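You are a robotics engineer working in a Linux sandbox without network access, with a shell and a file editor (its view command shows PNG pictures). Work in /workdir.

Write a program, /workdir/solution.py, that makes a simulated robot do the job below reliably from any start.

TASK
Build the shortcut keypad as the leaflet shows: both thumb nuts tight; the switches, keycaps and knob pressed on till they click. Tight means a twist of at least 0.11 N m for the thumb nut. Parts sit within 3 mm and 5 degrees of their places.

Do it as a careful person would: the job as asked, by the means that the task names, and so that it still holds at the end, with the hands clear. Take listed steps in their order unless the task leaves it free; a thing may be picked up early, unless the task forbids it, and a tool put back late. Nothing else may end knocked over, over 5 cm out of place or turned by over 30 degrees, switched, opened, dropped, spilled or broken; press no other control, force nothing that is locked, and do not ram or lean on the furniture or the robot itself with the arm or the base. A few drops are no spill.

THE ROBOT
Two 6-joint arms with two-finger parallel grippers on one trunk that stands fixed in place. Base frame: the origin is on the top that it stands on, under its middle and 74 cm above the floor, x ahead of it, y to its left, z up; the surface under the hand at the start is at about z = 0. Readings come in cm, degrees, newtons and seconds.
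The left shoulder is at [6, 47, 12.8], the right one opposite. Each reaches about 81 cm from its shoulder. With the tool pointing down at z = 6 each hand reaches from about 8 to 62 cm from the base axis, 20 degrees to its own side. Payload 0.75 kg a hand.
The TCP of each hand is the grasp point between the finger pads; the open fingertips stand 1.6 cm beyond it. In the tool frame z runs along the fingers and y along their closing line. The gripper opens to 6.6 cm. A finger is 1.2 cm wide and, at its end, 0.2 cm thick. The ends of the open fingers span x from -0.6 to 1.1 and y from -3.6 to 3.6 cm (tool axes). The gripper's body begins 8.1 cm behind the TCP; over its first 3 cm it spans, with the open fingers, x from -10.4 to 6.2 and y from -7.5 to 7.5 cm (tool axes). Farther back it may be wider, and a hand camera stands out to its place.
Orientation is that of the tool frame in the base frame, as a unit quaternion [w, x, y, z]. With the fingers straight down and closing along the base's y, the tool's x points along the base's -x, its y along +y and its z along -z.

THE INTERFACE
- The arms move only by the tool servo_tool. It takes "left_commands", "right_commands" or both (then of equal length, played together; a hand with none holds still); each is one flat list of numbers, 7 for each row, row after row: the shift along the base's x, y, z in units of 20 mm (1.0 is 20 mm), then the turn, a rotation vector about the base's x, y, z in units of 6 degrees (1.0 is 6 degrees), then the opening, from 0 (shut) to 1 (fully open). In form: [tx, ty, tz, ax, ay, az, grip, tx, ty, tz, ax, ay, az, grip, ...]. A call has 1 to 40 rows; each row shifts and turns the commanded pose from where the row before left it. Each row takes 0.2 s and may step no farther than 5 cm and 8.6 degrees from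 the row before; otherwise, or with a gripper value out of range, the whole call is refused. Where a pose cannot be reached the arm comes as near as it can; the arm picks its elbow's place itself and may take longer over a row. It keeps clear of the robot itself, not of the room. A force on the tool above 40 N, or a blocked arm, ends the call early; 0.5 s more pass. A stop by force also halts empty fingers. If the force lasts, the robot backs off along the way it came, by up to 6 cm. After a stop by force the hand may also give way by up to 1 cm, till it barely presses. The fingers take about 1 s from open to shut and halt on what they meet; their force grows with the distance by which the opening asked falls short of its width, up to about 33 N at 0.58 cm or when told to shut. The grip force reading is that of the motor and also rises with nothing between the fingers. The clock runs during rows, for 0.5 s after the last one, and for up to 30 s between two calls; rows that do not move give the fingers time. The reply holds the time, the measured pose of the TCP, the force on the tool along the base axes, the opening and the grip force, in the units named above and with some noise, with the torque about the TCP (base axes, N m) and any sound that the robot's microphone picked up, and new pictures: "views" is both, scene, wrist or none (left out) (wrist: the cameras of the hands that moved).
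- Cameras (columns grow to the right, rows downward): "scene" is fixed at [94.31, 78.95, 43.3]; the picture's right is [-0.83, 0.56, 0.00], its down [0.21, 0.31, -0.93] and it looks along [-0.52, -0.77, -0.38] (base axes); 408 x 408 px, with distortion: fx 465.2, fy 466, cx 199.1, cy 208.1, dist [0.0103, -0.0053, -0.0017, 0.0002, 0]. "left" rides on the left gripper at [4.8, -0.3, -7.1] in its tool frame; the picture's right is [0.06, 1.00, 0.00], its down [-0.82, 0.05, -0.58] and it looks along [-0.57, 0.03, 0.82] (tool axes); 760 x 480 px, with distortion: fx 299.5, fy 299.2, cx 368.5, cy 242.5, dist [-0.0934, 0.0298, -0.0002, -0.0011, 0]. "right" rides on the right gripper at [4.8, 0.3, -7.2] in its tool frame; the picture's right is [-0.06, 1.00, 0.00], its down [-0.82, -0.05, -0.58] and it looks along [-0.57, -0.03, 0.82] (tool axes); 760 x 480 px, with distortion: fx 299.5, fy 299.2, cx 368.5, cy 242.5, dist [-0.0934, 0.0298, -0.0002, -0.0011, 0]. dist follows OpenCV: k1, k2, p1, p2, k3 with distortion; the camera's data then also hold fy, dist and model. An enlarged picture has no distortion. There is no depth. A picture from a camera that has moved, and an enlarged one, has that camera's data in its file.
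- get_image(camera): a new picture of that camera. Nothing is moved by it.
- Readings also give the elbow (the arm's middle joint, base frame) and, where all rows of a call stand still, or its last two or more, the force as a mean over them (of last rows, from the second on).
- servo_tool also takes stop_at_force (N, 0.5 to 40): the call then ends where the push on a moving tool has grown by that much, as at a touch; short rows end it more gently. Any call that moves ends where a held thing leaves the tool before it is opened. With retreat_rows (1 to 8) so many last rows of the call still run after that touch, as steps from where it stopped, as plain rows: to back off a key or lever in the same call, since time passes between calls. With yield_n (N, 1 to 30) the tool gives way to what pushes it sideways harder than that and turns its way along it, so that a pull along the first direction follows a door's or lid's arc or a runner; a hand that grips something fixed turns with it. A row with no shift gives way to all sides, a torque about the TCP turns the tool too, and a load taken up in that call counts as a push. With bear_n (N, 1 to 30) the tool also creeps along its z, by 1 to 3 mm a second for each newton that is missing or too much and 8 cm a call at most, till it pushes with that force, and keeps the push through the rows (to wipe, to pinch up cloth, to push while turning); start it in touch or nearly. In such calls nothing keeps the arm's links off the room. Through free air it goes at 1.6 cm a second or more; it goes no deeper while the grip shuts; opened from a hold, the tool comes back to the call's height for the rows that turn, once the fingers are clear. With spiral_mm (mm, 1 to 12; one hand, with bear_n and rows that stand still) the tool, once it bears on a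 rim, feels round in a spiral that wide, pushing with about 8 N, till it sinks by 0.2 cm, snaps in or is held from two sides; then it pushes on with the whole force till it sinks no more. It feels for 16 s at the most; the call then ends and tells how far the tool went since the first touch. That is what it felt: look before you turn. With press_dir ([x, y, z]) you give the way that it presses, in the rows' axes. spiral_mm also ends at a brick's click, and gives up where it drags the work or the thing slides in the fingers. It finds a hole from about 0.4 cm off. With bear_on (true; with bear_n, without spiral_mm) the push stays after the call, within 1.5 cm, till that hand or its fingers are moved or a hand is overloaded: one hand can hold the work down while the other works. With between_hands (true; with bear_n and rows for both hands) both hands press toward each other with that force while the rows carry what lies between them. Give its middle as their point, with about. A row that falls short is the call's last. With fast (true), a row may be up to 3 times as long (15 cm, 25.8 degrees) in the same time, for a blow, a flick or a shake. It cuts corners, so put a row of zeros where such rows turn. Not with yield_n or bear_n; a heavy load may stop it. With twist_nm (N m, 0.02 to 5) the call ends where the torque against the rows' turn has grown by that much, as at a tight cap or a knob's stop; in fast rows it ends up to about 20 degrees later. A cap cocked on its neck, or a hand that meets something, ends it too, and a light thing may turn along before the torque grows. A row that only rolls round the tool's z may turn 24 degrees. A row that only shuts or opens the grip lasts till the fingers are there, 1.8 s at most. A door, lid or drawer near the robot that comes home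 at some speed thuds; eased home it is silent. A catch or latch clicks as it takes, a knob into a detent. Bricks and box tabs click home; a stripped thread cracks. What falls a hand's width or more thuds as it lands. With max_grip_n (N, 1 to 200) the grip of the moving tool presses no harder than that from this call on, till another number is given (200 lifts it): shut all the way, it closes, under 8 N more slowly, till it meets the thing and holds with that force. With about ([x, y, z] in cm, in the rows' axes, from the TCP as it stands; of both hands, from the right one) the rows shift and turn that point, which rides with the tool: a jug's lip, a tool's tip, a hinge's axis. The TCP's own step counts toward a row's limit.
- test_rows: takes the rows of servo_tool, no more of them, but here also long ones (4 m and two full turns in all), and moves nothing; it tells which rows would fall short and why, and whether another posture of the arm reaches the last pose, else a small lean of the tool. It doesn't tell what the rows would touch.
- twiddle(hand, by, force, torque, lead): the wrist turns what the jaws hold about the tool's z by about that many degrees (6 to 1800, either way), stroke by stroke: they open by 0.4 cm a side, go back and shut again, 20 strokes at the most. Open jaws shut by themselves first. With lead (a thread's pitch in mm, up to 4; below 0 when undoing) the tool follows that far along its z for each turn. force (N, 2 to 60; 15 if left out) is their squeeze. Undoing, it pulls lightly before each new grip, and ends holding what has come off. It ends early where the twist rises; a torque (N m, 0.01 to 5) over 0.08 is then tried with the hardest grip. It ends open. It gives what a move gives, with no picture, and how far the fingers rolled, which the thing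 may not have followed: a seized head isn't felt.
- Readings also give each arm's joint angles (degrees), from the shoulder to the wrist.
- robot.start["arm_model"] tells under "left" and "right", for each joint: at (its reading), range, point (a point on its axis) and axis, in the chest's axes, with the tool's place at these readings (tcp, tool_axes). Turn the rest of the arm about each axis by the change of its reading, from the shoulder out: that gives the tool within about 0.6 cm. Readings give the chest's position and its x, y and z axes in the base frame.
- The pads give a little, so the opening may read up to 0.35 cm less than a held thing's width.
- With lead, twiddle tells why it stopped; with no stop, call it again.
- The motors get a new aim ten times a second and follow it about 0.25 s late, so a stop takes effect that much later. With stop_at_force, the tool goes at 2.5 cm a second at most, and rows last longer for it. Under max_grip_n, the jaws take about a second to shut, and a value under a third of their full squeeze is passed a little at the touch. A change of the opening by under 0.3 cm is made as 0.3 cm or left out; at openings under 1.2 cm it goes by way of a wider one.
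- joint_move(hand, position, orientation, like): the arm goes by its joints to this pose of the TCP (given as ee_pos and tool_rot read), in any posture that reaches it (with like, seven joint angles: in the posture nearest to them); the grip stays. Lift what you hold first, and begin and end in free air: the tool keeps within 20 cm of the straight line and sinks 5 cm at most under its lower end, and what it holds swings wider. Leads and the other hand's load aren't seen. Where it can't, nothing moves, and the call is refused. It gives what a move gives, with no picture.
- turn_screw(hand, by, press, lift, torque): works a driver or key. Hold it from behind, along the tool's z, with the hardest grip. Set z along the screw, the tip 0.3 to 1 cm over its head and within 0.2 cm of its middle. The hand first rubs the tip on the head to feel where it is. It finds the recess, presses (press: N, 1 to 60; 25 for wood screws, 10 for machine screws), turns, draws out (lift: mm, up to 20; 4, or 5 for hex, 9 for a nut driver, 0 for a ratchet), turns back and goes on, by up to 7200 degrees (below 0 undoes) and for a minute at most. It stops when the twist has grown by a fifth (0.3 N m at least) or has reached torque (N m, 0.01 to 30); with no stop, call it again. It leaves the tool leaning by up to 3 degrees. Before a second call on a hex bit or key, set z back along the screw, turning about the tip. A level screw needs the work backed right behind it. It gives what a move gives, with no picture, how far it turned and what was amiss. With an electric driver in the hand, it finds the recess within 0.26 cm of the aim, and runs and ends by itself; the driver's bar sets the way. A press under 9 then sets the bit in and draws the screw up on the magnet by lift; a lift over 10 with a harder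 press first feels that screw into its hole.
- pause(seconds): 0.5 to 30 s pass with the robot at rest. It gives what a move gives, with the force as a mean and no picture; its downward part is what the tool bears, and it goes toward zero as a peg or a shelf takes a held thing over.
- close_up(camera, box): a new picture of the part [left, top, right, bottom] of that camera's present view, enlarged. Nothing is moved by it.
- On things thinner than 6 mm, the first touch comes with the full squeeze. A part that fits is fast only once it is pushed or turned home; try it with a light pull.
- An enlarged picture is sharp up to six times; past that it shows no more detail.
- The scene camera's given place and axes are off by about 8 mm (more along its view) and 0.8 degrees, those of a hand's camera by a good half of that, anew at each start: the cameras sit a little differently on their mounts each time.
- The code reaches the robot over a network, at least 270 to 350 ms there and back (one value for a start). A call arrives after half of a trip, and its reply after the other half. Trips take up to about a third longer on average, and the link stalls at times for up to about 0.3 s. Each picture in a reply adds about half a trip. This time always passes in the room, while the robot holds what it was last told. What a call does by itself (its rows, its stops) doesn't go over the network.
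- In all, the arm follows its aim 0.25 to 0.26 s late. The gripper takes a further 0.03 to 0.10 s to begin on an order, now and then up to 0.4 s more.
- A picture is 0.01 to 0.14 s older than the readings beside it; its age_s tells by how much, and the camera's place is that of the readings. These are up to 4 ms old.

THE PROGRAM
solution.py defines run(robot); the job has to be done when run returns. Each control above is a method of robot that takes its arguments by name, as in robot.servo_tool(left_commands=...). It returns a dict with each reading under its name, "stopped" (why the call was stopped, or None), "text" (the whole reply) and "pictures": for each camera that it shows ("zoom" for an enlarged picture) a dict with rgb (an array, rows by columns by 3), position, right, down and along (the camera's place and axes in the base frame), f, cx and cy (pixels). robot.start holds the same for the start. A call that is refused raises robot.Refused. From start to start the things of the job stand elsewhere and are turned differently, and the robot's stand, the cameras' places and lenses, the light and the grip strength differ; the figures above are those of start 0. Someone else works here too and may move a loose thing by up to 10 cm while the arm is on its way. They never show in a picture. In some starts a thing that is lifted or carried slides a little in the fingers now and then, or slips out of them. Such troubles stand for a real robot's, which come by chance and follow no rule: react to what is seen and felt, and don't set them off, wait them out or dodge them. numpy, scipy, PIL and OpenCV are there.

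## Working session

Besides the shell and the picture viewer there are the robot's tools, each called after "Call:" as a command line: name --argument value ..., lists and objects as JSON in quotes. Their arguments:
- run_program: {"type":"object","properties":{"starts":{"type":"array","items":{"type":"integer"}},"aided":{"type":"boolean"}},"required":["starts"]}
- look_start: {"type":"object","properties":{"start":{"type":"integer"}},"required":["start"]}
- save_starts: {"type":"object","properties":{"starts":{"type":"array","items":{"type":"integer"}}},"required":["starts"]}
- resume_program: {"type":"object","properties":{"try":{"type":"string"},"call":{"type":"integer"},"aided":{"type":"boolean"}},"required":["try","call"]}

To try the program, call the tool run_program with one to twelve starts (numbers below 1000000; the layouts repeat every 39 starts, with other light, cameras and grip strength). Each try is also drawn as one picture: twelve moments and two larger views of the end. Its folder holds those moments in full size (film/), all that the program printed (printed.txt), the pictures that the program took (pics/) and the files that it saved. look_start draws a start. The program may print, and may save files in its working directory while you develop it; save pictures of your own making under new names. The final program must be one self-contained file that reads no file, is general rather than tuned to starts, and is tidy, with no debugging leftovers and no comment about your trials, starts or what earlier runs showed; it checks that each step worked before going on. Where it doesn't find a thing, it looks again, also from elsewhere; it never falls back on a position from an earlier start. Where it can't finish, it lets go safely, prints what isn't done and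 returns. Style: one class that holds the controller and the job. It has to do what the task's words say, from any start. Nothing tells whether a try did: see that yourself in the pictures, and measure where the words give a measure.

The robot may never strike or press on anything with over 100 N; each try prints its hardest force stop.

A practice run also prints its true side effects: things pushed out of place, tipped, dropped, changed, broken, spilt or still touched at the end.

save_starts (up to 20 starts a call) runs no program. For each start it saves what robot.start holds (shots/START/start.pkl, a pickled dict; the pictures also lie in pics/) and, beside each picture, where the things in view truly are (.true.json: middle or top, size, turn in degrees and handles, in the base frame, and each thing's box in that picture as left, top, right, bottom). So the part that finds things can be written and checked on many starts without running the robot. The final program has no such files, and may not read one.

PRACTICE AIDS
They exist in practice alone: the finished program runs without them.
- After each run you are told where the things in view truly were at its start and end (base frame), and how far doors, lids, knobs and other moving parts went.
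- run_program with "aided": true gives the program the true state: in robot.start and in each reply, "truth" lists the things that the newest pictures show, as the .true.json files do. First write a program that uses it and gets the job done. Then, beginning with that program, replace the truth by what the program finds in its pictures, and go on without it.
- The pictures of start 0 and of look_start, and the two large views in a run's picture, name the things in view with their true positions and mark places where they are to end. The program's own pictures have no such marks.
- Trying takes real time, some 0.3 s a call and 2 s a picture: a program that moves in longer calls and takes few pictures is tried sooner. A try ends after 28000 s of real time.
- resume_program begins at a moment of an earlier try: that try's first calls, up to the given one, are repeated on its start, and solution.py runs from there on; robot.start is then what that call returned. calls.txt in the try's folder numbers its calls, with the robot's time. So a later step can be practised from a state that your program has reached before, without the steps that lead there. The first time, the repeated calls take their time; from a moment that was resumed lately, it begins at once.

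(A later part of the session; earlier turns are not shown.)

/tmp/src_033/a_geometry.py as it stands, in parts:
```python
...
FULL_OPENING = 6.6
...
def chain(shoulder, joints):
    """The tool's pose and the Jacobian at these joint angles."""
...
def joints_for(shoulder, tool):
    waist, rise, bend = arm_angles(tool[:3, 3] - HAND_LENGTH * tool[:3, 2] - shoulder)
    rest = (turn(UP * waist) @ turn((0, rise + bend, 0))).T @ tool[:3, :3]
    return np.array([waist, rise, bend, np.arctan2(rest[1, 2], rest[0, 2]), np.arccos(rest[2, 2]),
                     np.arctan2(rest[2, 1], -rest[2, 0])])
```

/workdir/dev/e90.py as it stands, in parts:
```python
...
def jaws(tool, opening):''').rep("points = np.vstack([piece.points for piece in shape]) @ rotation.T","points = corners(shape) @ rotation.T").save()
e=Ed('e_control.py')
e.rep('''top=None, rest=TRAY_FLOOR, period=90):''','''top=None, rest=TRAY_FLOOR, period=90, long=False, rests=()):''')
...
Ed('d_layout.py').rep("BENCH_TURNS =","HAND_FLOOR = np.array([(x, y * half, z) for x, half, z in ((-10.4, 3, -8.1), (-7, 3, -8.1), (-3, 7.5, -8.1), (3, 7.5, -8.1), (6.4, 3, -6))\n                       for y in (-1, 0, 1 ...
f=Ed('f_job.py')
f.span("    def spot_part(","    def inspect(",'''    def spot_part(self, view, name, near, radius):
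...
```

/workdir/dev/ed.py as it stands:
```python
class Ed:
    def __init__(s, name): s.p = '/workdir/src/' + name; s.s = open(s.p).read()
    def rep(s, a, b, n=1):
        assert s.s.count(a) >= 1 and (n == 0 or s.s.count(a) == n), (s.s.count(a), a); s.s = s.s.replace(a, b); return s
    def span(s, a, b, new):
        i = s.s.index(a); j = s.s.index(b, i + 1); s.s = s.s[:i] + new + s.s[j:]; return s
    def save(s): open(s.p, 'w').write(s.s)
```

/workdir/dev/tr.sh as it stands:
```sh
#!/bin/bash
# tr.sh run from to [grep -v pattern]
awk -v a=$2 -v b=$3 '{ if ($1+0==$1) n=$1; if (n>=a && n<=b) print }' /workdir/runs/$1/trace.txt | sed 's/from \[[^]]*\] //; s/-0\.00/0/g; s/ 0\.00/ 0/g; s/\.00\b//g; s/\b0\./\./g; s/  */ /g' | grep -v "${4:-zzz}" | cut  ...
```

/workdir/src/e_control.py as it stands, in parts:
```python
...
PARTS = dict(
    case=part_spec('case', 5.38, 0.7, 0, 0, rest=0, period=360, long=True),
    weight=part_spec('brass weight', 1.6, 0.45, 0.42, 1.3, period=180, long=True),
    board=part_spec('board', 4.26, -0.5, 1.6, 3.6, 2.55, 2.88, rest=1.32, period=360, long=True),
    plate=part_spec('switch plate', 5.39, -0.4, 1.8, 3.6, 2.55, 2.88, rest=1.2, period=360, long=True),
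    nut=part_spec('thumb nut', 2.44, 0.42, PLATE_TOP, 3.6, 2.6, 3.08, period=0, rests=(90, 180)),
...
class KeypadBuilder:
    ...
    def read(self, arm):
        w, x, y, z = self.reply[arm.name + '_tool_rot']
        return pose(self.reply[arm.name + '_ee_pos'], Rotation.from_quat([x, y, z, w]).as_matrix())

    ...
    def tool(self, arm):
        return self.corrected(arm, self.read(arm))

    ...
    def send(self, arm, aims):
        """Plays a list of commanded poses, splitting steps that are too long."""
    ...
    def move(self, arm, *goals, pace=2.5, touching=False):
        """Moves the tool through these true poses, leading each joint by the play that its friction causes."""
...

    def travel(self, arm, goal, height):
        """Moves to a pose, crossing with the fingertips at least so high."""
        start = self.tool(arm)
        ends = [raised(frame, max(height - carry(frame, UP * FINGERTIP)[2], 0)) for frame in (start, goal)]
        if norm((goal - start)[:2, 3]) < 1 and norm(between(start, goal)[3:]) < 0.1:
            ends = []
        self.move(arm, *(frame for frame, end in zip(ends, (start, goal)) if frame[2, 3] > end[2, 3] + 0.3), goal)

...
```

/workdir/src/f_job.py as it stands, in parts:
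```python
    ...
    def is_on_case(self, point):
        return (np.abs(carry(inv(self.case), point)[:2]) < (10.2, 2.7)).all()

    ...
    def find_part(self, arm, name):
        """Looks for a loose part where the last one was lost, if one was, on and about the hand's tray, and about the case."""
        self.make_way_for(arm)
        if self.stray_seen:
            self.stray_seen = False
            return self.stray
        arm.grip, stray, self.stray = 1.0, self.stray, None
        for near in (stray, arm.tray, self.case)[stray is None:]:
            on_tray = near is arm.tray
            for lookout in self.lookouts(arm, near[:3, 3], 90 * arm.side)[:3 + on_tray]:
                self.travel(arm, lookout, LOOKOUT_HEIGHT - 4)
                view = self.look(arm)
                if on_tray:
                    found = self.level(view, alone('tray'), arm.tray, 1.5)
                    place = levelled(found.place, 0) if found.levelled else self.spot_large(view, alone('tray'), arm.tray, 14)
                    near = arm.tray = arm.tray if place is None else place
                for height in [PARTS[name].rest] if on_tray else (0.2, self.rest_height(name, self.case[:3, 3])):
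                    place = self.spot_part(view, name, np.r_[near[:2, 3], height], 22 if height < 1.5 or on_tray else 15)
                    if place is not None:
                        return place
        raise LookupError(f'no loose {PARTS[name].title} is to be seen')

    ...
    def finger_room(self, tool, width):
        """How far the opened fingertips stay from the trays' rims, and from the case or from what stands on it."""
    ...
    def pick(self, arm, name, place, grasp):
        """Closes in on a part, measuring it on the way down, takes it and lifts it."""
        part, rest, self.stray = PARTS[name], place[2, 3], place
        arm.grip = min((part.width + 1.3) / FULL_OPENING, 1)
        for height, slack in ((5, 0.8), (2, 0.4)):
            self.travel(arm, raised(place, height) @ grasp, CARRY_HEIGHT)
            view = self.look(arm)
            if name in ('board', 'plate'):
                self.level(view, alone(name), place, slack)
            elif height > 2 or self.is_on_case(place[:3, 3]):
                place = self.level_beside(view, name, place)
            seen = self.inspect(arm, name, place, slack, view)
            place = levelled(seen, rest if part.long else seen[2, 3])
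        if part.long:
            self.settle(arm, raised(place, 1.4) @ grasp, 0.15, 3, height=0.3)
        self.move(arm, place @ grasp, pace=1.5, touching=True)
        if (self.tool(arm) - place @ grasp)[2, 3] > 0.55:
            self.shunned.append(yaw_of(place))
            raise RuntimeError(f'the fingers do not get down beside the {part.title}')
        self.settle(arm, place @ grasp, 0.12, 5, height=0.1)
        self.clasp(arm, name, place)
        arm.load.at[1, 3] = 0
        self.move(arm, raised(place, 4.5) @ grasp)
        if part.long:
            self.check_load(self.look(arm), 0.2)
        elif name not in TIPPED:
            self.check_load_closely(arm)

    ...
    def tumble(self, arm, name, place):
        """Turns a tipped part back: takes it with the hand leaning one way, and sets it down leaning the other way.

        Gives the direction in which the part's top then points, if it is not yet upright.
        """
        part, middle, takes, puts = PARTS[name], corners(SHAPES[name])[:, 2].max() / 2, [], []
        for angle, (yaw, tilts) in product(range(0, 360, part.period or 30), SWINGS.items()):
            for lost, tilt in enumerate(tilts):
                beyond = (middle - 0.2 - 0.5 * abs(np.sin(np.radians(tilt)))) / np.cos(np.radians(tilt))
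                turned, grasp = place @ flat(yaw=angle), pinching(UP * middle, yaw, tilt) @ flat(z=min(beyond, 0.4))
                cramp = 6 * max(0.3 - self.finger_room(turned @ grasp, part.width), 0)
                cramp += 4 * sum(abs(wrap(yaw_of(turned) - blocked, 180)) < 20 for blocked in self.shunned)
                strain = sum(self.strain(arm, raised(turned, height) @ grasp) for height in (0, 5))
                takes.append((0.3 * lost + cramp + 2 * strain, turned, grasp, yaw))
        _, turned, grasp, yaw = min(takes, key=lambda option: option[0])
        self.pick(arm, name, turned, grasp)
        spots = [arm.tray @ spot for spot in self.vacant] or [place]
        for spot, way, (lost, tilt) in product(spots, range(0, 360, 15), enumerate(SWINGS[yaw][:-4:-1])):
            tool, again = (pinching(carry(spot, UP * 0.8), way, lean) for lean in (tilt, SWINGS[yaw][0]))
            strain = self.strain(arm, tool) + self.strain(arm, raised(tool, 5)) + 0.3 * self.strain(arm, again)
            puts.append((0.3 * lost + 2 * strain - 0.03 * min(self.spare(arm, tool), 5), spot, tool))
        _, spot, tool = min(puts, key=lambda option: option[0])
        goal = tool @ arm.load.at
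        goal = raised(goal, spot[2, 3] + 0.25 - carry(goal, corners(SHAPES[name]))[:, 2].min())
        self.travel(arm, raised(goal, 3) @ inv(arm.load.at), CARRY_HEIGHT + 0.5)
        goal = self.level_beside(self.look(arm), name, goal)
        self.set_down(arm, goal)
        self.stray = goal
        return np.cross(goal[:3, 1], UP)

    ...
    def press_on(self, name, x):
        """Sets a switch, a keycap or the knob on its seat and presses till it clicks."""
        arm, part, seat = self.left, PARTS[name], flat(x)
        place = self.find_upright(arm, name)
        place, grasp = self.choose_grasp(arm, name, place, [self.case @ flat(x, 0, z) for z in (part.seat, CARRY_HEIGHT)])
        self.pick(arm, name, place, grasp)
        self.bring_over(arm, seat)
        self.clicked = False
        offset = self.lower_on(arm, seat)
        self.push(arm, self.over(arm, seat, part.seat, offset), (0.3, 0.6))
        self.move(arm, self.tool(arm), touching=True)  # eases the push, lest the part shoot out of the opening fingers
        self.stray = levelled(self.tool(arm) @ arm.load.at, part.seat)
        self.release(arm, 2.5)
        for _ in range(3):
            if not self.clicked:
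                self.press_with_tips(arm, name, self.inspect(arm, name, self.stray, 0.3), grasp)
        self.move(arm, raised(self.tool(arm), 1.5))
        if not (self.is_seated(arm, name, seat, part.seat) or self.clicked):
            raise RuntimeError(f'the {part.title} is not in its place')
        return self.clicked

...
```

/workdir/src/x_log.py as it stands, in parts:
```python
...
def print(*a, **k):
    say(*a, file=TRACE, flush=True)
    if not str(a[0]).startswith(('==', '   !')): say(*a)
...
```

View /workdir/dev/m.png

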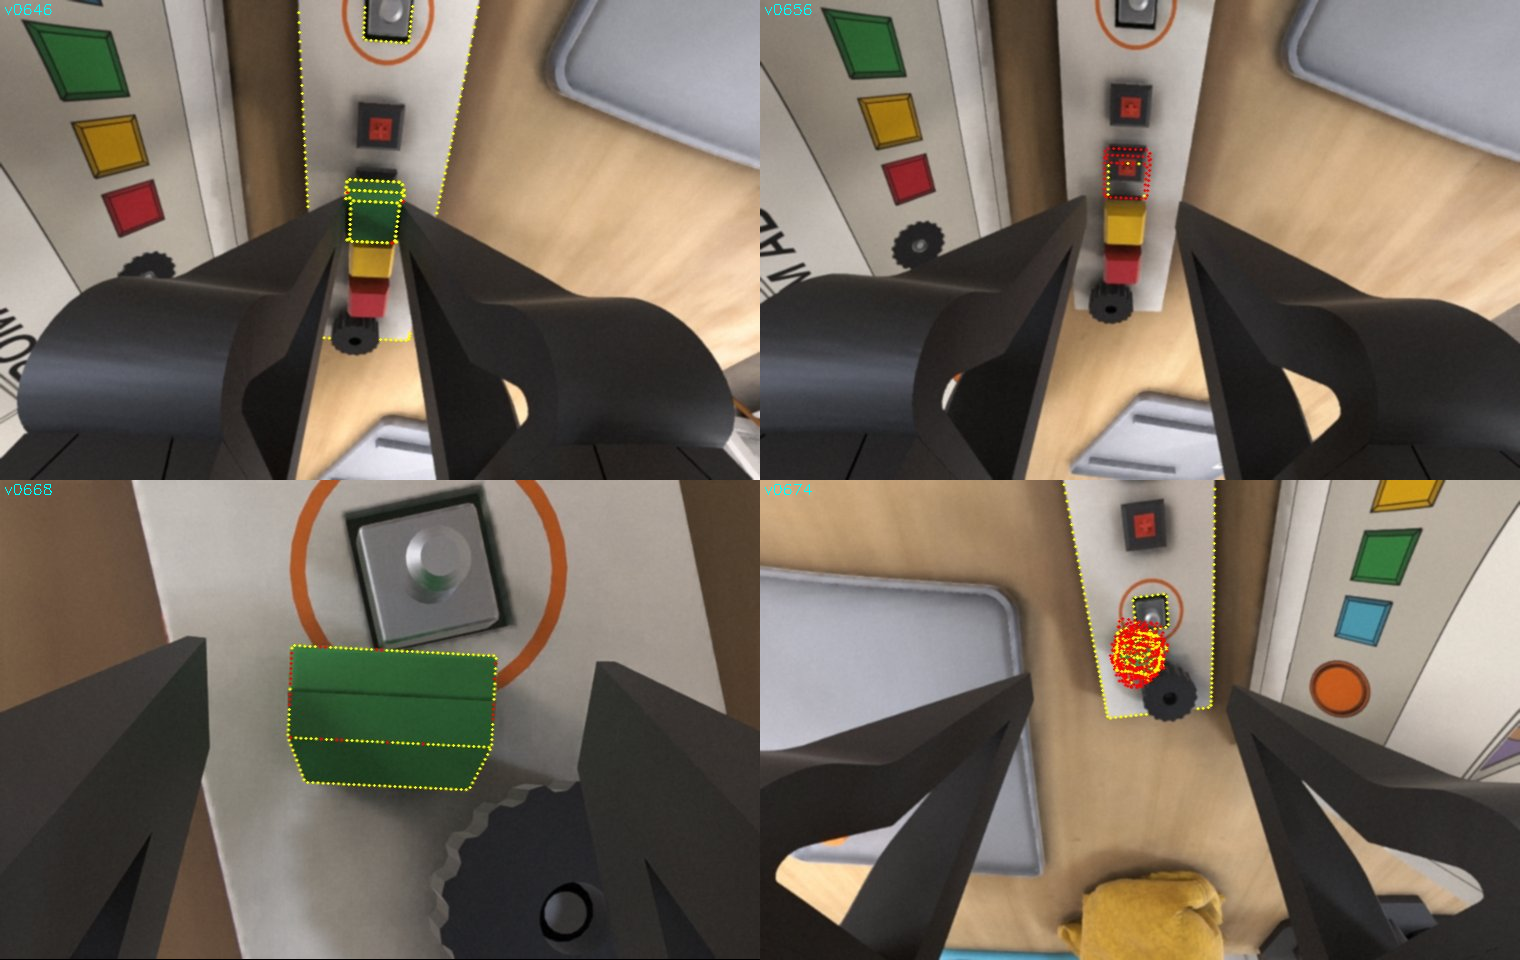

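```bash
cd /workdir/dev; cat > t63.py <<'E'
import glob,re,collections
out=collections.defaultdict(list)
for p in sorted(glob.glob('/workdir/runs/03[36]*/')):
    run=p.split('/')[-2]; L=open(p+'trace.txt').read().split('\n'); name=None
    for i,l in enumerate(L):
        m=re.search(r' press_on (\w+)',l)
        if m: name=m[1]
        if ' screw_on' in l: name=None
        if name and ' release left 2.50' in l:
            j=i-1; mv=[]; click=False
            while '> st' not in L[j]:
                if '> mv' in L[j]:
                    m=re.search(r'err \[(.*?)\] F \[(.*?)\].*load z (\S+)',L[j]); mv.insert(0,(float(m[3]),float(m[2].split(',')[2])))
                click|='snap' in L[j]; j-=1
            k=i; tips=[]
            while k<len(L) and 'is_seated' not in L[k] and 'Setback' not in L[k]:
                if 'snap' in L[k]:
                    m=re.search(r'F \[(.*?)\]',L[k+1]); tips.append('snap after %s'%re.search(r'F \[(.*?)\]',L[k-1])[1].split(',')[2] if 'F [' in L[k-1] else 'snap')
                k+=1
            out['cap' if name not in('switch','knob') else name].append(f"{run[1:3]}:{run[9:]} {'C' if click else '-'} "+' '.join('%.2f/%.0f'%x for x in mv)+' '+' '.join(tips))
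for k,v in out.items():
    print(k,len(v),'clicked in grip',sum(' C ' in x for x in v))
    if k!='switch': print('\n'.join(x for x in v if ' - ' in x))
print('\n'.join(out['switch'][::4]))
E
python3 t63.py
```

```text
switch 96 clicked in grip 63
cap 91 clicked in grip 23
33:22 - 3.11/3 3.10/5 3.07/14 3.09/2 snap after  13.1
33:22 - 3.09/9 3.07/1 3.03/17 3.16/-3 snap after  17.9
33:22 - 3.09/8 3.08/0 3.06/10 3.11/-2 snap after  18.4
33:23 - 3.08/10 3.07/13 3.07/16 3.11/3 snap after  16.5
33:23 - 3.07/6 3.05/11 3.05/16 3.12/2 snap after  7.8
33:23 - 3.12/12 3.15/2 3.12/13 3.17/-2 snap after  19.1
33:23 - 3.10/12 3.09/16 3.08/17 3.15/-2 snap after  20.2
33:24 - 3.11/4 3.07/10 3.06/14 3.07/3 snap after  19.2
33:24 - 3.08/10 3.09/4 3.08/11 3.10/4 snap after  14.5
33:24 - 3.08/9 3.08/10 3.06/17 3.09/2 snap after  9.3
33:25 - 3.11/11 3.10/13 3.10/19 3.11/4 snap after  16.9
33:25 - 3.09/9 3.08/15 3.07/16 3.14/0 snap after  10.6
33:25 - 3.08/9 3.07/11 3.07/15 3.09/-1 snap after  14.6
33:28 - 3.07/7 3.06/8 3.07/14 3.13/0 snap after  18.0
33:28 - 3.09/11 3.08/12 3.08/14 3.13/-3 snap after  16.9
33:28 - 3.08/10 3.07/13 3.07/17 3.09/3 snap after  18.7
33:29 - 3.13/10 3.12/12 3.11/17 3.16/2 snap after  8.1
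33:29 - 3.11/11 3.10/16 3.09/18 3.16/-2 snap after  17.7
33:30 - 3.06/10 3.05/14 3.06/12 3.10/3 snap after  -0.2
33:30 - 3.05/13 3.09/2 3.06/17 3.10/1 snap after  15.3
33:30 - 3.06/14 3.06/15 3.06/18 3.12/-2 snap after  17.9
33:31 - 3.23/13 3.21/15 3.18/17 3.18/-3 snap after  1.4
33:31 - 3.03/6 3.03/12 3.01/17 3.06/-2 snap after  18.6
33:31 - 3.06/10 3.05/13 3.04/18 3.09/-2 snap after  13.6
33:32 - 3.11/5 3.10/12 3.09/16 3.13/1 snap after  21.9
33:32 - 3.09/13 3.10/9 3.09/12 3.13/-0 snap after  20.7
33:32 - 3.10/12 3.10/12 3.09/17 3.13/4 snap after  15.7
33:33 - 3.06/8 3.07/4 3.04/16 3.10/-3 snap after  13.0
33:33 - 3.11/4 3.10/11 3.08/15 3.12/-0 snap after  12.6
33:33 - 3.09/9 3.08/14 3.07/16 3.11/1 snap after  10.4
33:34 - 3.12/9 3.11/14 3.10/16 3.14/-2 snap after  13.3
33:34 - 3.10/12 3.10/13 3.09/17 3.12/-1 snap after  20.6
33:34 - 3.09/10 3.08/14 3.07/17 3.10/1 snap after  15.2
36:35 - 3.10/13 3.09/16 3.08/20 3.12/1 snap after  18.2
36:35 - 3.13/14 3.13/15 3.11/21 3.15/-0 snap after  20.8
36:36 - 3.13/10 3.12/14 3.11/15 3.16/-2 snap after  18.5
36:36 - 3.11/9 3.11/12 3.10/14 3.20/-3 snap after  13.6
36:36 - 3.08/15 3.08/15 3.07/17 3.11/-2 snap after  19.5
36:37 - 3.06/8 3.06/11 3.05/12 3.24/1 snap after  14.4
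36:37 - 3.09/13 3.08/14 3.08/16 3.14/-2 snap after  16.0
36:37 - 3.08/11 3.08/1 3.06/4 3.08/-1 snap after  18.2
36:37 - 3.07/8 3.07/11 3.08/12 3.09/-1 snap after  -3.2
36:38 - 3.05/13 3.07/8 3.04/14 3.06/5 snap after  -0.9
36:38 - 3.04/6 3.02/12 3.01/15 3.03/2 snap after  0.8
36:38 - 3.06/13 3.06/11 3.05/16 3.10/-2 snap after  20.9
36:39 - 3.10/13 3.10/15 3.10/17 3.13/0 snap after  18.5
36:39 - 3.12/10 3.11/10 3.10/16 3.15/-1 snap after  20.1
36:39 - 3.10/7 3.09/12 3.08/16 3.13/-1 snap after  11.8
36:51 - 3.02/10 3.02/12 3.01/14 3.04/6 snap after  15.6
36:79 - 3.15/10 3.15/7 3.15/7 3.17/1 snap after  13.9
36:79 - 3.10/13 3.10/15 3.09/17 3.12/-2 snap after  13.1
36:79 - 3.10/10 3.10/14 3.09/17 3.13/-2 snap after  16.4
36:86 - 3.10/8 3.10/10 3.08/15 3.12/-1 snap after  15.2
36:86 - 3.09/4 3.07/13 3.07/11 3.10/2 snap after  16.0
36:86 - 3.08/9 3.07/12 3.07/12 3.10/2 snap after  13.6
36:89 - 3.12/9 3.11/13 3.10/14 3.13/-1 snap after  5.7
36:89 - 3.10/4 3.09/7 3.08/13 3.46/-1 
36:95 - 3.06/10 3.06/11 3.05/14 3.08/3 snap after  14.4
36:95 - 3.09/7 3.08/12 3.07/16 3.11/-2 snap after  14.3
36:95 - 3.04/11 3.06/3 3.04/16 3.08/1 snap after  18.8
36:95 - 3.07/14 3.08/9 3.07/16 3.11/-2 snap after  23.6
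36:97 - 3.06/11 3.07/2 3.06/12 3.06/1 snap after  13.8
36:97 - 3.08/11 3.07/14 3.06/14 3.10/1 snap after  12.9
36:97 - 3.08/13 3.08/14 3.07/16 3.11/-3 snap after  13.3
36:99 - 2.91/11 2.99/0 2.97/2 3.01/-3 snap after  20.2
36:99 - 3.09/10 3.08/15 3.08/14 3.11/-2 snap after  14.5
36:99 - 3.10/11 3.10/12 3.09/17 3.14/-1 snap after  21.5
36:99 - 3.09/10 3.10/1 3.09/12 3.12/-2 snap after  15.7
knob 22 clicked in grip 1
33:22 - 3.16/4 2.56/8 2.56/10 2.57/-2 snap after  9.9
33:23 - 2.87/4 2.52/11 2.51/18 2.56/-1 snap after  18.1
33:24 - 2.97/4 2.51/13 2.50/16 2.55/-1 snap after  15.0
33:28 - 3.12/4 2.54/10 2.51/14 2.57/-1 snap after  15.3
33:29 - 3.08/4 2.54/7 2.49/12 2.55/3 snap after  15.2
33:30 - 2.89/4 2.56/8 2.54/13 2.59/-0 snap after  19.5
33:31 - 3.04/3 2.50/13 2.48/17 2.52/-1 snap after  17.2
33:32 - 3.03/5 2.54/8 2.51/17 2.58/-1 snap after  18.2
33:33 - 2.95/4 2.51/12 2.49/15 2.53/-0 snap after  5.5
33:34 - 3.01/4 2.54/14 2.54/17 2.56/-2 snap after  12.4
36:35 - 3.05/4 2.54/10 2.49/19 2.54/-2 snap after  19.8
36:36 - 3.05/4 2.74/16 2.73/16 2.74/-1 snap after  13.9
36:37 - 3.09/3 2.57/9 2.55/14 2.56/0 snap after  18.9
36:38 - 3.28/13 3.13/18 2.79/12 2.93/2 snap after  14.4
36:39 - 3.01/4 2.59/13 2.58/19 2.62/0 snap after  17.5
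36:51 - 3.05/4 2.46/10 2.45/12 2.48/0 snap after  14.1
36:79 - 3.11/4 2.51/10 2.50/14 2.52/4 snap after  13.9
36:86 - 2.98/3 2.55/9 2.53/16 2.57/-1 snap after  13.3
36:95 - 3.26/13 2.80/15 2.77/17 2.81/-1 snap after  19.7
36:97 - 2.95/3 2.51/14 2.50/16 2.53/-2 snap after  15.4
36:99 - 2.99/4 2.49/13 2.48/12 2.51/2 snap after  14.2
33:22 - 2.01/8 2.00/13 1.98/14 2.07/-3 snap after  12.1
33:23 C 2.01/11 2.02/6 1.93/10 1.94/4 
33:24 C 2.00/7 2.00/12 1.90/15 1.92/-4 
33:25 C 1.97/6 1.96/10 1.88/18 1.88/2 
33:26 C 1.96/10 1.95/13 1.84/16 1.85/-2 
33:28 - 2.04/5 2.01/13 2.01/15 2.07/-2 snap after  9.0
33:29 C 2.01/9 2.00/11 1.89/15 1.91/-1 
33:30 C 2.00/11 1.91/13 1.94/-3 
33:31 - 2.13/12 2.12/17 2.12/15 2.15/-1 snap after  8.9
33:32 C 2.02/3 1.92/4 1.95/-4 
33:33 - 2.05/7 2.04/12 2.04/18 2.36/-2 snap after  11.9
33:34 C 1.89/12 1.89/12 1.81/14 1.81/-3 
36:35 - 2.18/18 2.16/19 2.15/20 2.16/-2 snap after  10.3
36:36 C 2.00/11 1.99/14 1.92/10 2.04/-4 
36:37 C 1.98/4 1.98/8 1.87/14 1.87/-3 
36:38 C 1.99/9 1.89/14 1.95/-0 
36:39 C 1.97/9 1.96/10 1.94/14 1.92/-1 
36:51 C 1.98/9 1.96/14 1.87/16 1.90/-1 
36:79 - 2.02/6 2.01/8 2.00/14 2.04/-2 snap after  10.9
36:86 - 2.23/14 2.23/15 2.23/17 2.34/1 snap after  9.9
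36:89 C 1.99/10 1.99/10 1.89/14 1.89/2 
36:95 C 1.98/9 1.97/13 1.90/16 1.92/-2 
36:97 - 2.21/11 2.20/16 2.20/17 2.22/-1 snap after  0.4
36:99 - 2.23/10 2.22/15 2.18/15 2.21/-2 snap after  10.1
```

```bash
cd /workdir/dev; cat > /tmp/e1.py <<'E'
import sys; sys.path.insert(0,'/workdir/dev')
from ed import Ed
e=Ed('e_control.py').rep('''    def travel(self, arm, goal, height):''','''    def relax(self, arm):
        """Aims the arm at where it stands, so that it stays there when it lets go of what it was pushing."""
        self.send(arm, [chain(arm.shoulder, joints_for(arm.shoulder, self.read(arm)) - arm.play[6:])[0]] * 2)

    def travel(self, arm, goal, height):''').save()
f=Ed('f_job.py').rep("""        self.move(arm, self.tool(arm), touching=True)  # eases the push, lest the part shoot out of the opening fingers
""","""        self.relax(arm)
""")
f.rep("""        raise LookupError(f'no loose {PARTS""","""        self.mirages = []
        raise LookupError(f'no loose {PARTS""")
f.rep("arm.grip = min((part.width + 1.3) / FULL_OPENING, 1)","arm.grip = min((part.width + (0.7 if self.shunned else 1.3)) / FULL_OPENING, 1)")
f.rep("""                cramp = 6 * max(0.3 - self.finger_room(turned @ grasp, part.width), 0)
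""","""                cramp = 6 * max(0.3 - self.finger_room(turned @ grasp, part.width), 0)
                cramp += 0.06 * abs(tilt) * (self.is_on_case(place[:3, 3]) or len(self.shunned) > 0)
""")
f.save()
E
python3 /tmp/e1.py; cd ..; grep -n "Setback\|== state" runs/036_start39/trace.txt | cut -c1-120 | head -12; W=200 dev/tr.sh 036_start39 84 190 | grep -v "\. fit\|\. level" | head -70
```

```text
47:== state 14 before weight 0 t 45.4
124:== state 74 before board 1 t 177.9
189:== state 118 before plate 2 t 263.8
297:Setback with the switch plate: the switch plate does not go onto its seat.
354:== state 268 before nut 3 t 564.6
419:Setback with the thumb nut: the thumb nut does not go onto its seat.
601:== state 443 before nut 4 t 879.5
797:== state 590 before switch 5 t 1145.9
815:Setback with the key switch: the key switch is not where it was expected.
909:== state 634 before switch 6 t 1234.3
993:== state 662 before switch 7 t 1289.4
1067:== state 694 before switch 8 t 1355.4
 84 200.8 clasp board 4.24 F [4.7, 1.7, 1.0]
 85 203.2 > mv r [50.01 -19.88 6.63 24.13 6.54 -74.83] err [-.06 -.07 -.16 -.26 .09 .06] F [4.4, 1.3, -1.8] sp 7.9 load z 5.68
 86 203.2 . held board True share .98 n 178 moved [.03 -.02 .07 .14 -.39 .24] at [49.69 -18.89 5.76 -.06 .60 105.78] true [50.2, -19.2, 6.5] 104.0 0 d [-.51 .31]
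 87 207.8 > mv r [42.88 3.93 6.21 24.59 -1.96 -93.53] err [-.11 -.13 -.30 -.13 .21 -.12] F [-1.9, -3.4, -1.9] sp 2.2 load z 5.19
 88 207.8 . held board True share .96 n 173 moved [.02 .01 0 .21 .20 -.02] at [42.86 4.91 5.20 -.31 .43 86.78] true [43.3, 4.1, 5.4] 86.0 2 d [-.44 .81]
 89 210.5 > mv r [42.80 3.79 4.21 24.77 -2.22 -93.61] err [-.15 .14 -.22 .15 .03 .29] F [5.5, 6.9, -.1] sp 2.8 load z 3.28
 90 210.5 . held board True share .99 n 179 moved [0 0 0 .03 -.03 .01] at [42.74 5.04 3.28 .18 .06 87.08] true [43.4, 4.2, 3.9] 85.0 1 d [-.66 .84]
 91 215.6 > mv r [34.67 4.24 4.21 24.78 -1.89 -92.77] err [.12 .19 .11 .15 -.08 -.21] F [-2.4, -4.1, -1.1] sp 1.6 load z 3.62
 92 215.6 . held board True share .97 n 175 moved [.01 -.02 .04 -.14 -.25 -.03] at [34.90 5.55 3.66 .39 -.24 87.38] true [35.5, 4.8, 4.2] 85.0 1 d [-.60 .75]
 93 220.1 > mv r [38.69 4.16 5.27 24.53 -1.73 -92.77] err [.01 -.07 .05 -.11 -.20 .15] F [-5.0, -7.5, -2.9] sp 4.7 load z 4.65
 94 220.1 . held board True share .97 n 176 moved [-.02 .02 -.06 -.02 .24 .03] at [38.78 5.18 4.59 -.36 -.21 87.81] true [39.3, 4.5, 5.4] 86.0 1 d [-.52 .68]
 94 220.1 lower_on right [0 0 0 0 0 0] 8.60
 96 224.7 > st r [38.71 4.17 4.33 24.77 -1.74 -92.81] True (-.8 -.8 -.9 .1) (.1 .6 .7 .0) F [-.7, -1.3, -1.6] sp 4.9
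 97 227.0 > mv r [38.71 4.17 3.28 24.77 -1.74 -92.81] err [.10 .27 .58 .95 -.19 .08] F [4.9, 6.7, 11.3] sp 5.1 load z 3.15
 98 229.0 > mv r [38.71 4.17 4.93 24.77 -1.74 -92.81] err [.05 -.09 -.13 -.19 -.06 .22] F [.5, 1.4, -2.4] sp 4.8 load z 4.07
 99 229.0 . held board True share .97 n 176 moved [0 0 .01 -.16 .49 -.14] at [38.83 5.17 4.08 -.69 -.20 87.70] true [39.4, 4.4, 4.8] 86.0 1 d [-.57 .77]
 101 233.7 > st r [38.72 4.17 4.31 25.28 -1.55 -92.71] True (-.1 -.5 1.8 .2) (-.4 .2 .6 .0) F [-5.1, -6.4, -2.2] sp 5.0
 102 235.9 > mv r [38.72 4.17 3.26 25.28 -1.55 -92.71] err [.04 .21 .63 .37 -.25 -.05] F [.0, .1, 9.1] sp 5.2 load z 3.19
 103 237.9 > mv r [38.72 4.17 4.91 25.28 -1.55 -92.71] err [.02 .02 -.07 -.04 .04 -.21] F [-3.0, -4.3, -2.6] sp 4.9 load z 4.13
 104 237.9 . held board True share .96 n 174 moved [0 0 0 -.08 .03 -.05] at [38.81 5.29 4.13 -.07 -.04 87.36] true [39.4, 4.5, 4.9] 86.0 0 d [-.59 .79]
 108 246.7 > st r [38.66 4.28 4.31 25.31 -1.45 -92.67] True (-.6 .4 -1.6 -.0) (.4 2.1 3.3 .1) (.2 .4 -1.4 -.1) (-.6 -.2 .5 -.1) F [-2.3, -4.3, -2.4] sp 5.0
 109 248.9 > mv r [38.66 4.28 3.26 25.31 -1.45 -92.67] err [.04 -.17 .56 .35 .02 -.18] F [-5.2, -7.5, 9.7] sp 5.1 load z 3.12
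 110 251.0 > mv r [38.66 4.28 4.91 25.31 -1.45 -92.67] err [-.16 -.04 -.03 -.07 .05 .09] F [-5.0, -6.7, -2.3] sp 4.9 load z 4.17
 111 251.0 . held board True share .99 n 182 moved [0 -.01 .04 -.06 -.33 -.14] at [38.58 5.34 4.21 .25 -.02 87.58] true [39.2, 4.6, 5.0] 86.0 0 d [-.62 .74]
 113 255.6 > st r [38.77 4.06 4.27 24.99 -1.32 -92.55] True (.3 1.0 1.5 -.0) (.4 .4 .8 -.0) F [5.8, 8.8, .0] sp 5.0
 114 257.9 > mv r [38.77 4.06 3.22 24.99 -1.32 -92.55] err [-.08 .03 -.13 .03 .09 -.18] F [1.1, 1.4, 2.5] sp 5.1 load z 2.42
 115 259.9 > mv r [38.77 4.06 2.22 24.99 -1.32 -92.55] err [-.07 .03 .09 .10 .11 .08] F [-2.7, -2.9, 4.5] sp 5.3 load z 1.64
 115 259.9 release right 5
 117 263.8 > mv r [38.69 4.06 7.15 24.99 -.95 -92.57] err [.04 -.06 -.04 .10 -.14 .21] F [-1.4, -2.2, -1.9] sp 4.4
 118 263.8 is_seated right board [0 0 0 0 0 0] 1.60 -> True
== state 118 before plate 2 t 263.8
 118 263.8 bring_case 0
 118 263.8 lay_in plate
 118 263.8 find_part right plate
 119 269.5 > mv r [49.41 -16.97 16.39 20 0 -90] err [-.23 .12 .21 -.09 .05 -.16] F [-3.5, -2.0, -1.9] sp 5.3
 120 269.5 spot_part view plate [49.42 -19.12 1.20] 22 -> [43.22 -20.52 1.20 0 0 102.92]
 120 269.5 choose_grasp right plate [43.22 -20.52 1.20 0 0 102.92] ([42.92 4.90 5.50 0 0 87.39],[34.93 5.27 5.50 0 0 87.39]) -> ([43.22 -20.52 1.20 0 0 102.92],[-.98 0 .91 0 -25 180])
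 120 269.5 pick right plate [43.22 -20.52 1.20 0 0 102.92] [-.98 0 .91 0 -25 180]
 121 276.1 > mv r [43.44 -21.47 7.11 24.37 5.59 -77.08] err [.12 -.02 .07 -.04 -.29 -.11] F [5.4, 2.2, -.4] sp 14.6
 123 279.1 > mv r [43.03 -21.59 4.11 24.08 6.71 -74.44] err [-.04 -.15 -.18 .01 -.04 -.32] F [2.6, 1.3, -1.0] sp 15.4
 127 285.9 > st r [42.89 -21.59 3.51 24.02 6.93 -73.90] True (2.3 -.0 .7 -.2) (1.1 .3 5.3 -.1) (-.7 .6 .5 -.0) F [-5.6, -2.3, -1.1] sp 15.5
 128 287.9 > mv r [42.89 -21.59 2.11 24.02 6.93 -73.90] err [-.12 -.09 -.07 -.05 .26 -.15] F [-2.4, .3, 4.4] sp 15.8
 130 292.0 > st r [42.89 -21.59 2.11 24.02 6.93 -73.90] True (-.8 -.9 -.4 -.0) (1.1 -.1 -.4 -.2) F [3.5, 2.4, -.9] sp 15.8
 131 294.0 clasp plate 5.3 F [2.8, 1.4, .2]
 132 296.4 > mv r [42.89 -21.59 6.61 24.02 6.93 -73.90] err [-.08 .04 -.11 .17 -.06 -.08] F [-1.6, -.7, -2.6] sp 14.8 load z 5.61
 133 296.4 . held plate True share .95 n 289 moved [.03 0 0 .13 .11 .22] at [42.53 -20.59 5.61 .16 -.24 106.21] true [43.2, -20.7, 5.9] 103.0 1 d [-.67 .11]
 134 301.1 > mv r [42.87 3.90 6.40 25.04 -1.06 -92.84] err [-.08 -.10 -.50 -.47 .16 -.04] F [-1.5, -.8, -.9] sp 2.1 load z 4.99
 135 301.1 . held plate True share .93 n 282 moved [-.02 0 .01 .04 -.10 -.02] at [42.83 4.78 5 -.37 .19 87.33] true [43.3, 4.1, 4.9] 87.0 2 d [-.47 .68]
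 136 304.8 > mv r [42.90 3.84 4.39 24.92 -1.43 -93.62] err [.02 -.02 -.43 .11 .13 .13] F [6.5, 8.0, .3] sp 2.6 load z 3.07
 137 304.8 . held plate True share .91 n 276 moved [0 0 0 .05 -.02 .01] at [42.97 4.80 3.07 .13 .18 86.73] true [43.5, 4.0, 3.3] 85.0 1 d [-.53 .80]
 138 311.0 > mv r [34.80 4.33 4.39 24.92 -1.14 -92.81] err [-.09 -.08 .18 .07 .07 .06] F [-3.7, -7.2, -1.9] sp 2.0 load z 3.68
 139 311.0 . held plate True share .81 n 246 moved [0 -.01 0 -.17 -.01 0] at [34.76 5.23 3.68 .06 -.10 87.45] true [35.4, 4.5, 3.7] 85.0 1 d [-.64 .73]
 140 316.5 > mv r [38.89 3.98 5.49 24.92 -.98 -92.84] err [.06 .01 -.10 -.04 -.04 .05] F [-3.6, -7.7, -3.4] sp 4.6 load z 4.50
 141 316.5 . held plate True share .91 n 277 moved [0 0 0 .03 .01 -.01] at [38.99 4.97 4.50 -.04 -.01 87.45] true [39.6, 4.2, 4.3] 86.0 0 d [-.61 .77]
 141 316.5 lower_on right [0 0 0 0 0 0] 8.60
 147 329.3 > st r [38.90 3.98 4.49 24.93 -1 -92.82] True (-.2 .8 .3 -.3) (.7 .6 2.5 -.0) (.9 .6 1.1 .1) (.1 .8 .6 .2) (1.1 -.5 .7 -.1) (.3 .4 .6 -.1) F [-.9, -1.3, -.6] sp 4.8
 148 331.6 > mv r [38.90 3.98 3.44 24.93 -1 -92.82] err [.07 .23 1.11 1.02 -.38 -.17] F [-2.8, -1.8, 11.3] sp 5.0 load z 3.68
 149 333.6 > mv r [38.90 3.98 5.09 24.93 -1 -92.82] err [.17 .14 .17 .03 -.20 -.17] F [4.5, 6.9, -.3] sp 4.7 load z 4.37
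 150 333.6 . held plate True share .93 n 267 moved [-.01 0 0 .09 1.24 -.02] at [39.12 5.09 4.37 -1.21 -.06 87.21] true [39.7, 4.4, 4.2] 85.0 1 d [-.58 .69]
 151 336.4 > st r [38.90 3.97 4.46 26.17 -1.13 -92.79] True (.0 .0 .7 .1) F [1.5, 1.3, -1.2] sp 5.2
 152 338.7 > mv r [38.90 3.97 3.41 26.17 -1.13 -92.79] err [.03 .19 1.06 1.03 -.02 -.08] F [1.6, 1.8, 13.1] sp 5.4 load z 3.62
 153 340.7 > mv r [38.90 3.97 5.06 26.17 -1.13 -92.79] err [-.29 .02 -.27 -.39 .18 .18] F [2.9, 2.8, -1.9] sp 5.1 load z 3.92
 154 340.7 . held plate True share .88 n 252 moved [-.01 0 .01 -.02 .74 .01] at [38.65 4.97 3.93 -1.12 .20 87.59] true [39.3, 4.2, 3.8] 86.0 1 d [-.65 .77]
 156 345.4 > st r [38.84 4.08 4.44 26.90 -1.15 -92.80] True (-1.1 .2 .3 .0) (.0 .6 1.0 .1) F [5.9, 6.7, 1.5] sp 5.4
 157 347.6 > mv r [38.84 4.08 3.39 26.90 -1.15 -92.80] err [.08 .29 1.05 1.12 -.20 .02] F [3.9, 5.2, 13.6] sp 5.5 load z 3.62
 158 349.6 > mv r [38.84 4.08 5.04 26.90 -1.15 -92.80] err [-.07 -.10 -.31 -.30 .08 -.03] F [3.0, 5.0, -.9] sp 5.3 load z 3.88
 159 349.6 . held plate True share .90 n 259 moved [-.01 0 .01 .12 1.31 .02] at [38.81 4.96 3.89 -1.60 .25 87.39] true [39.5, 4.2, 3.7] 85.0 1 d [-.69 .76]
 160 352.2 > st r [38.95 3.84 4.42 28.21 -1.33 -92.79] True (-.2 -.4 .3 -.1) F [3.9, 5.4, .0] sp 5.9
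 161 354.5 > mv r [38.95 3.84 3.37 28.21 -1.33 -92.79] err [.14 .25 1.05 .83 -.37 0] F [.9, .2, 11.8] sp 6.0 load z 3.62
 162 356.5 > mv r [38.95 3.84 5.02 28.21 -1.33 -92.79] err [-.06 -.03 -.02 0 -.01 -.05] F [-1.4, -.9, -1.5] sp 5.8 load z 4.18
```

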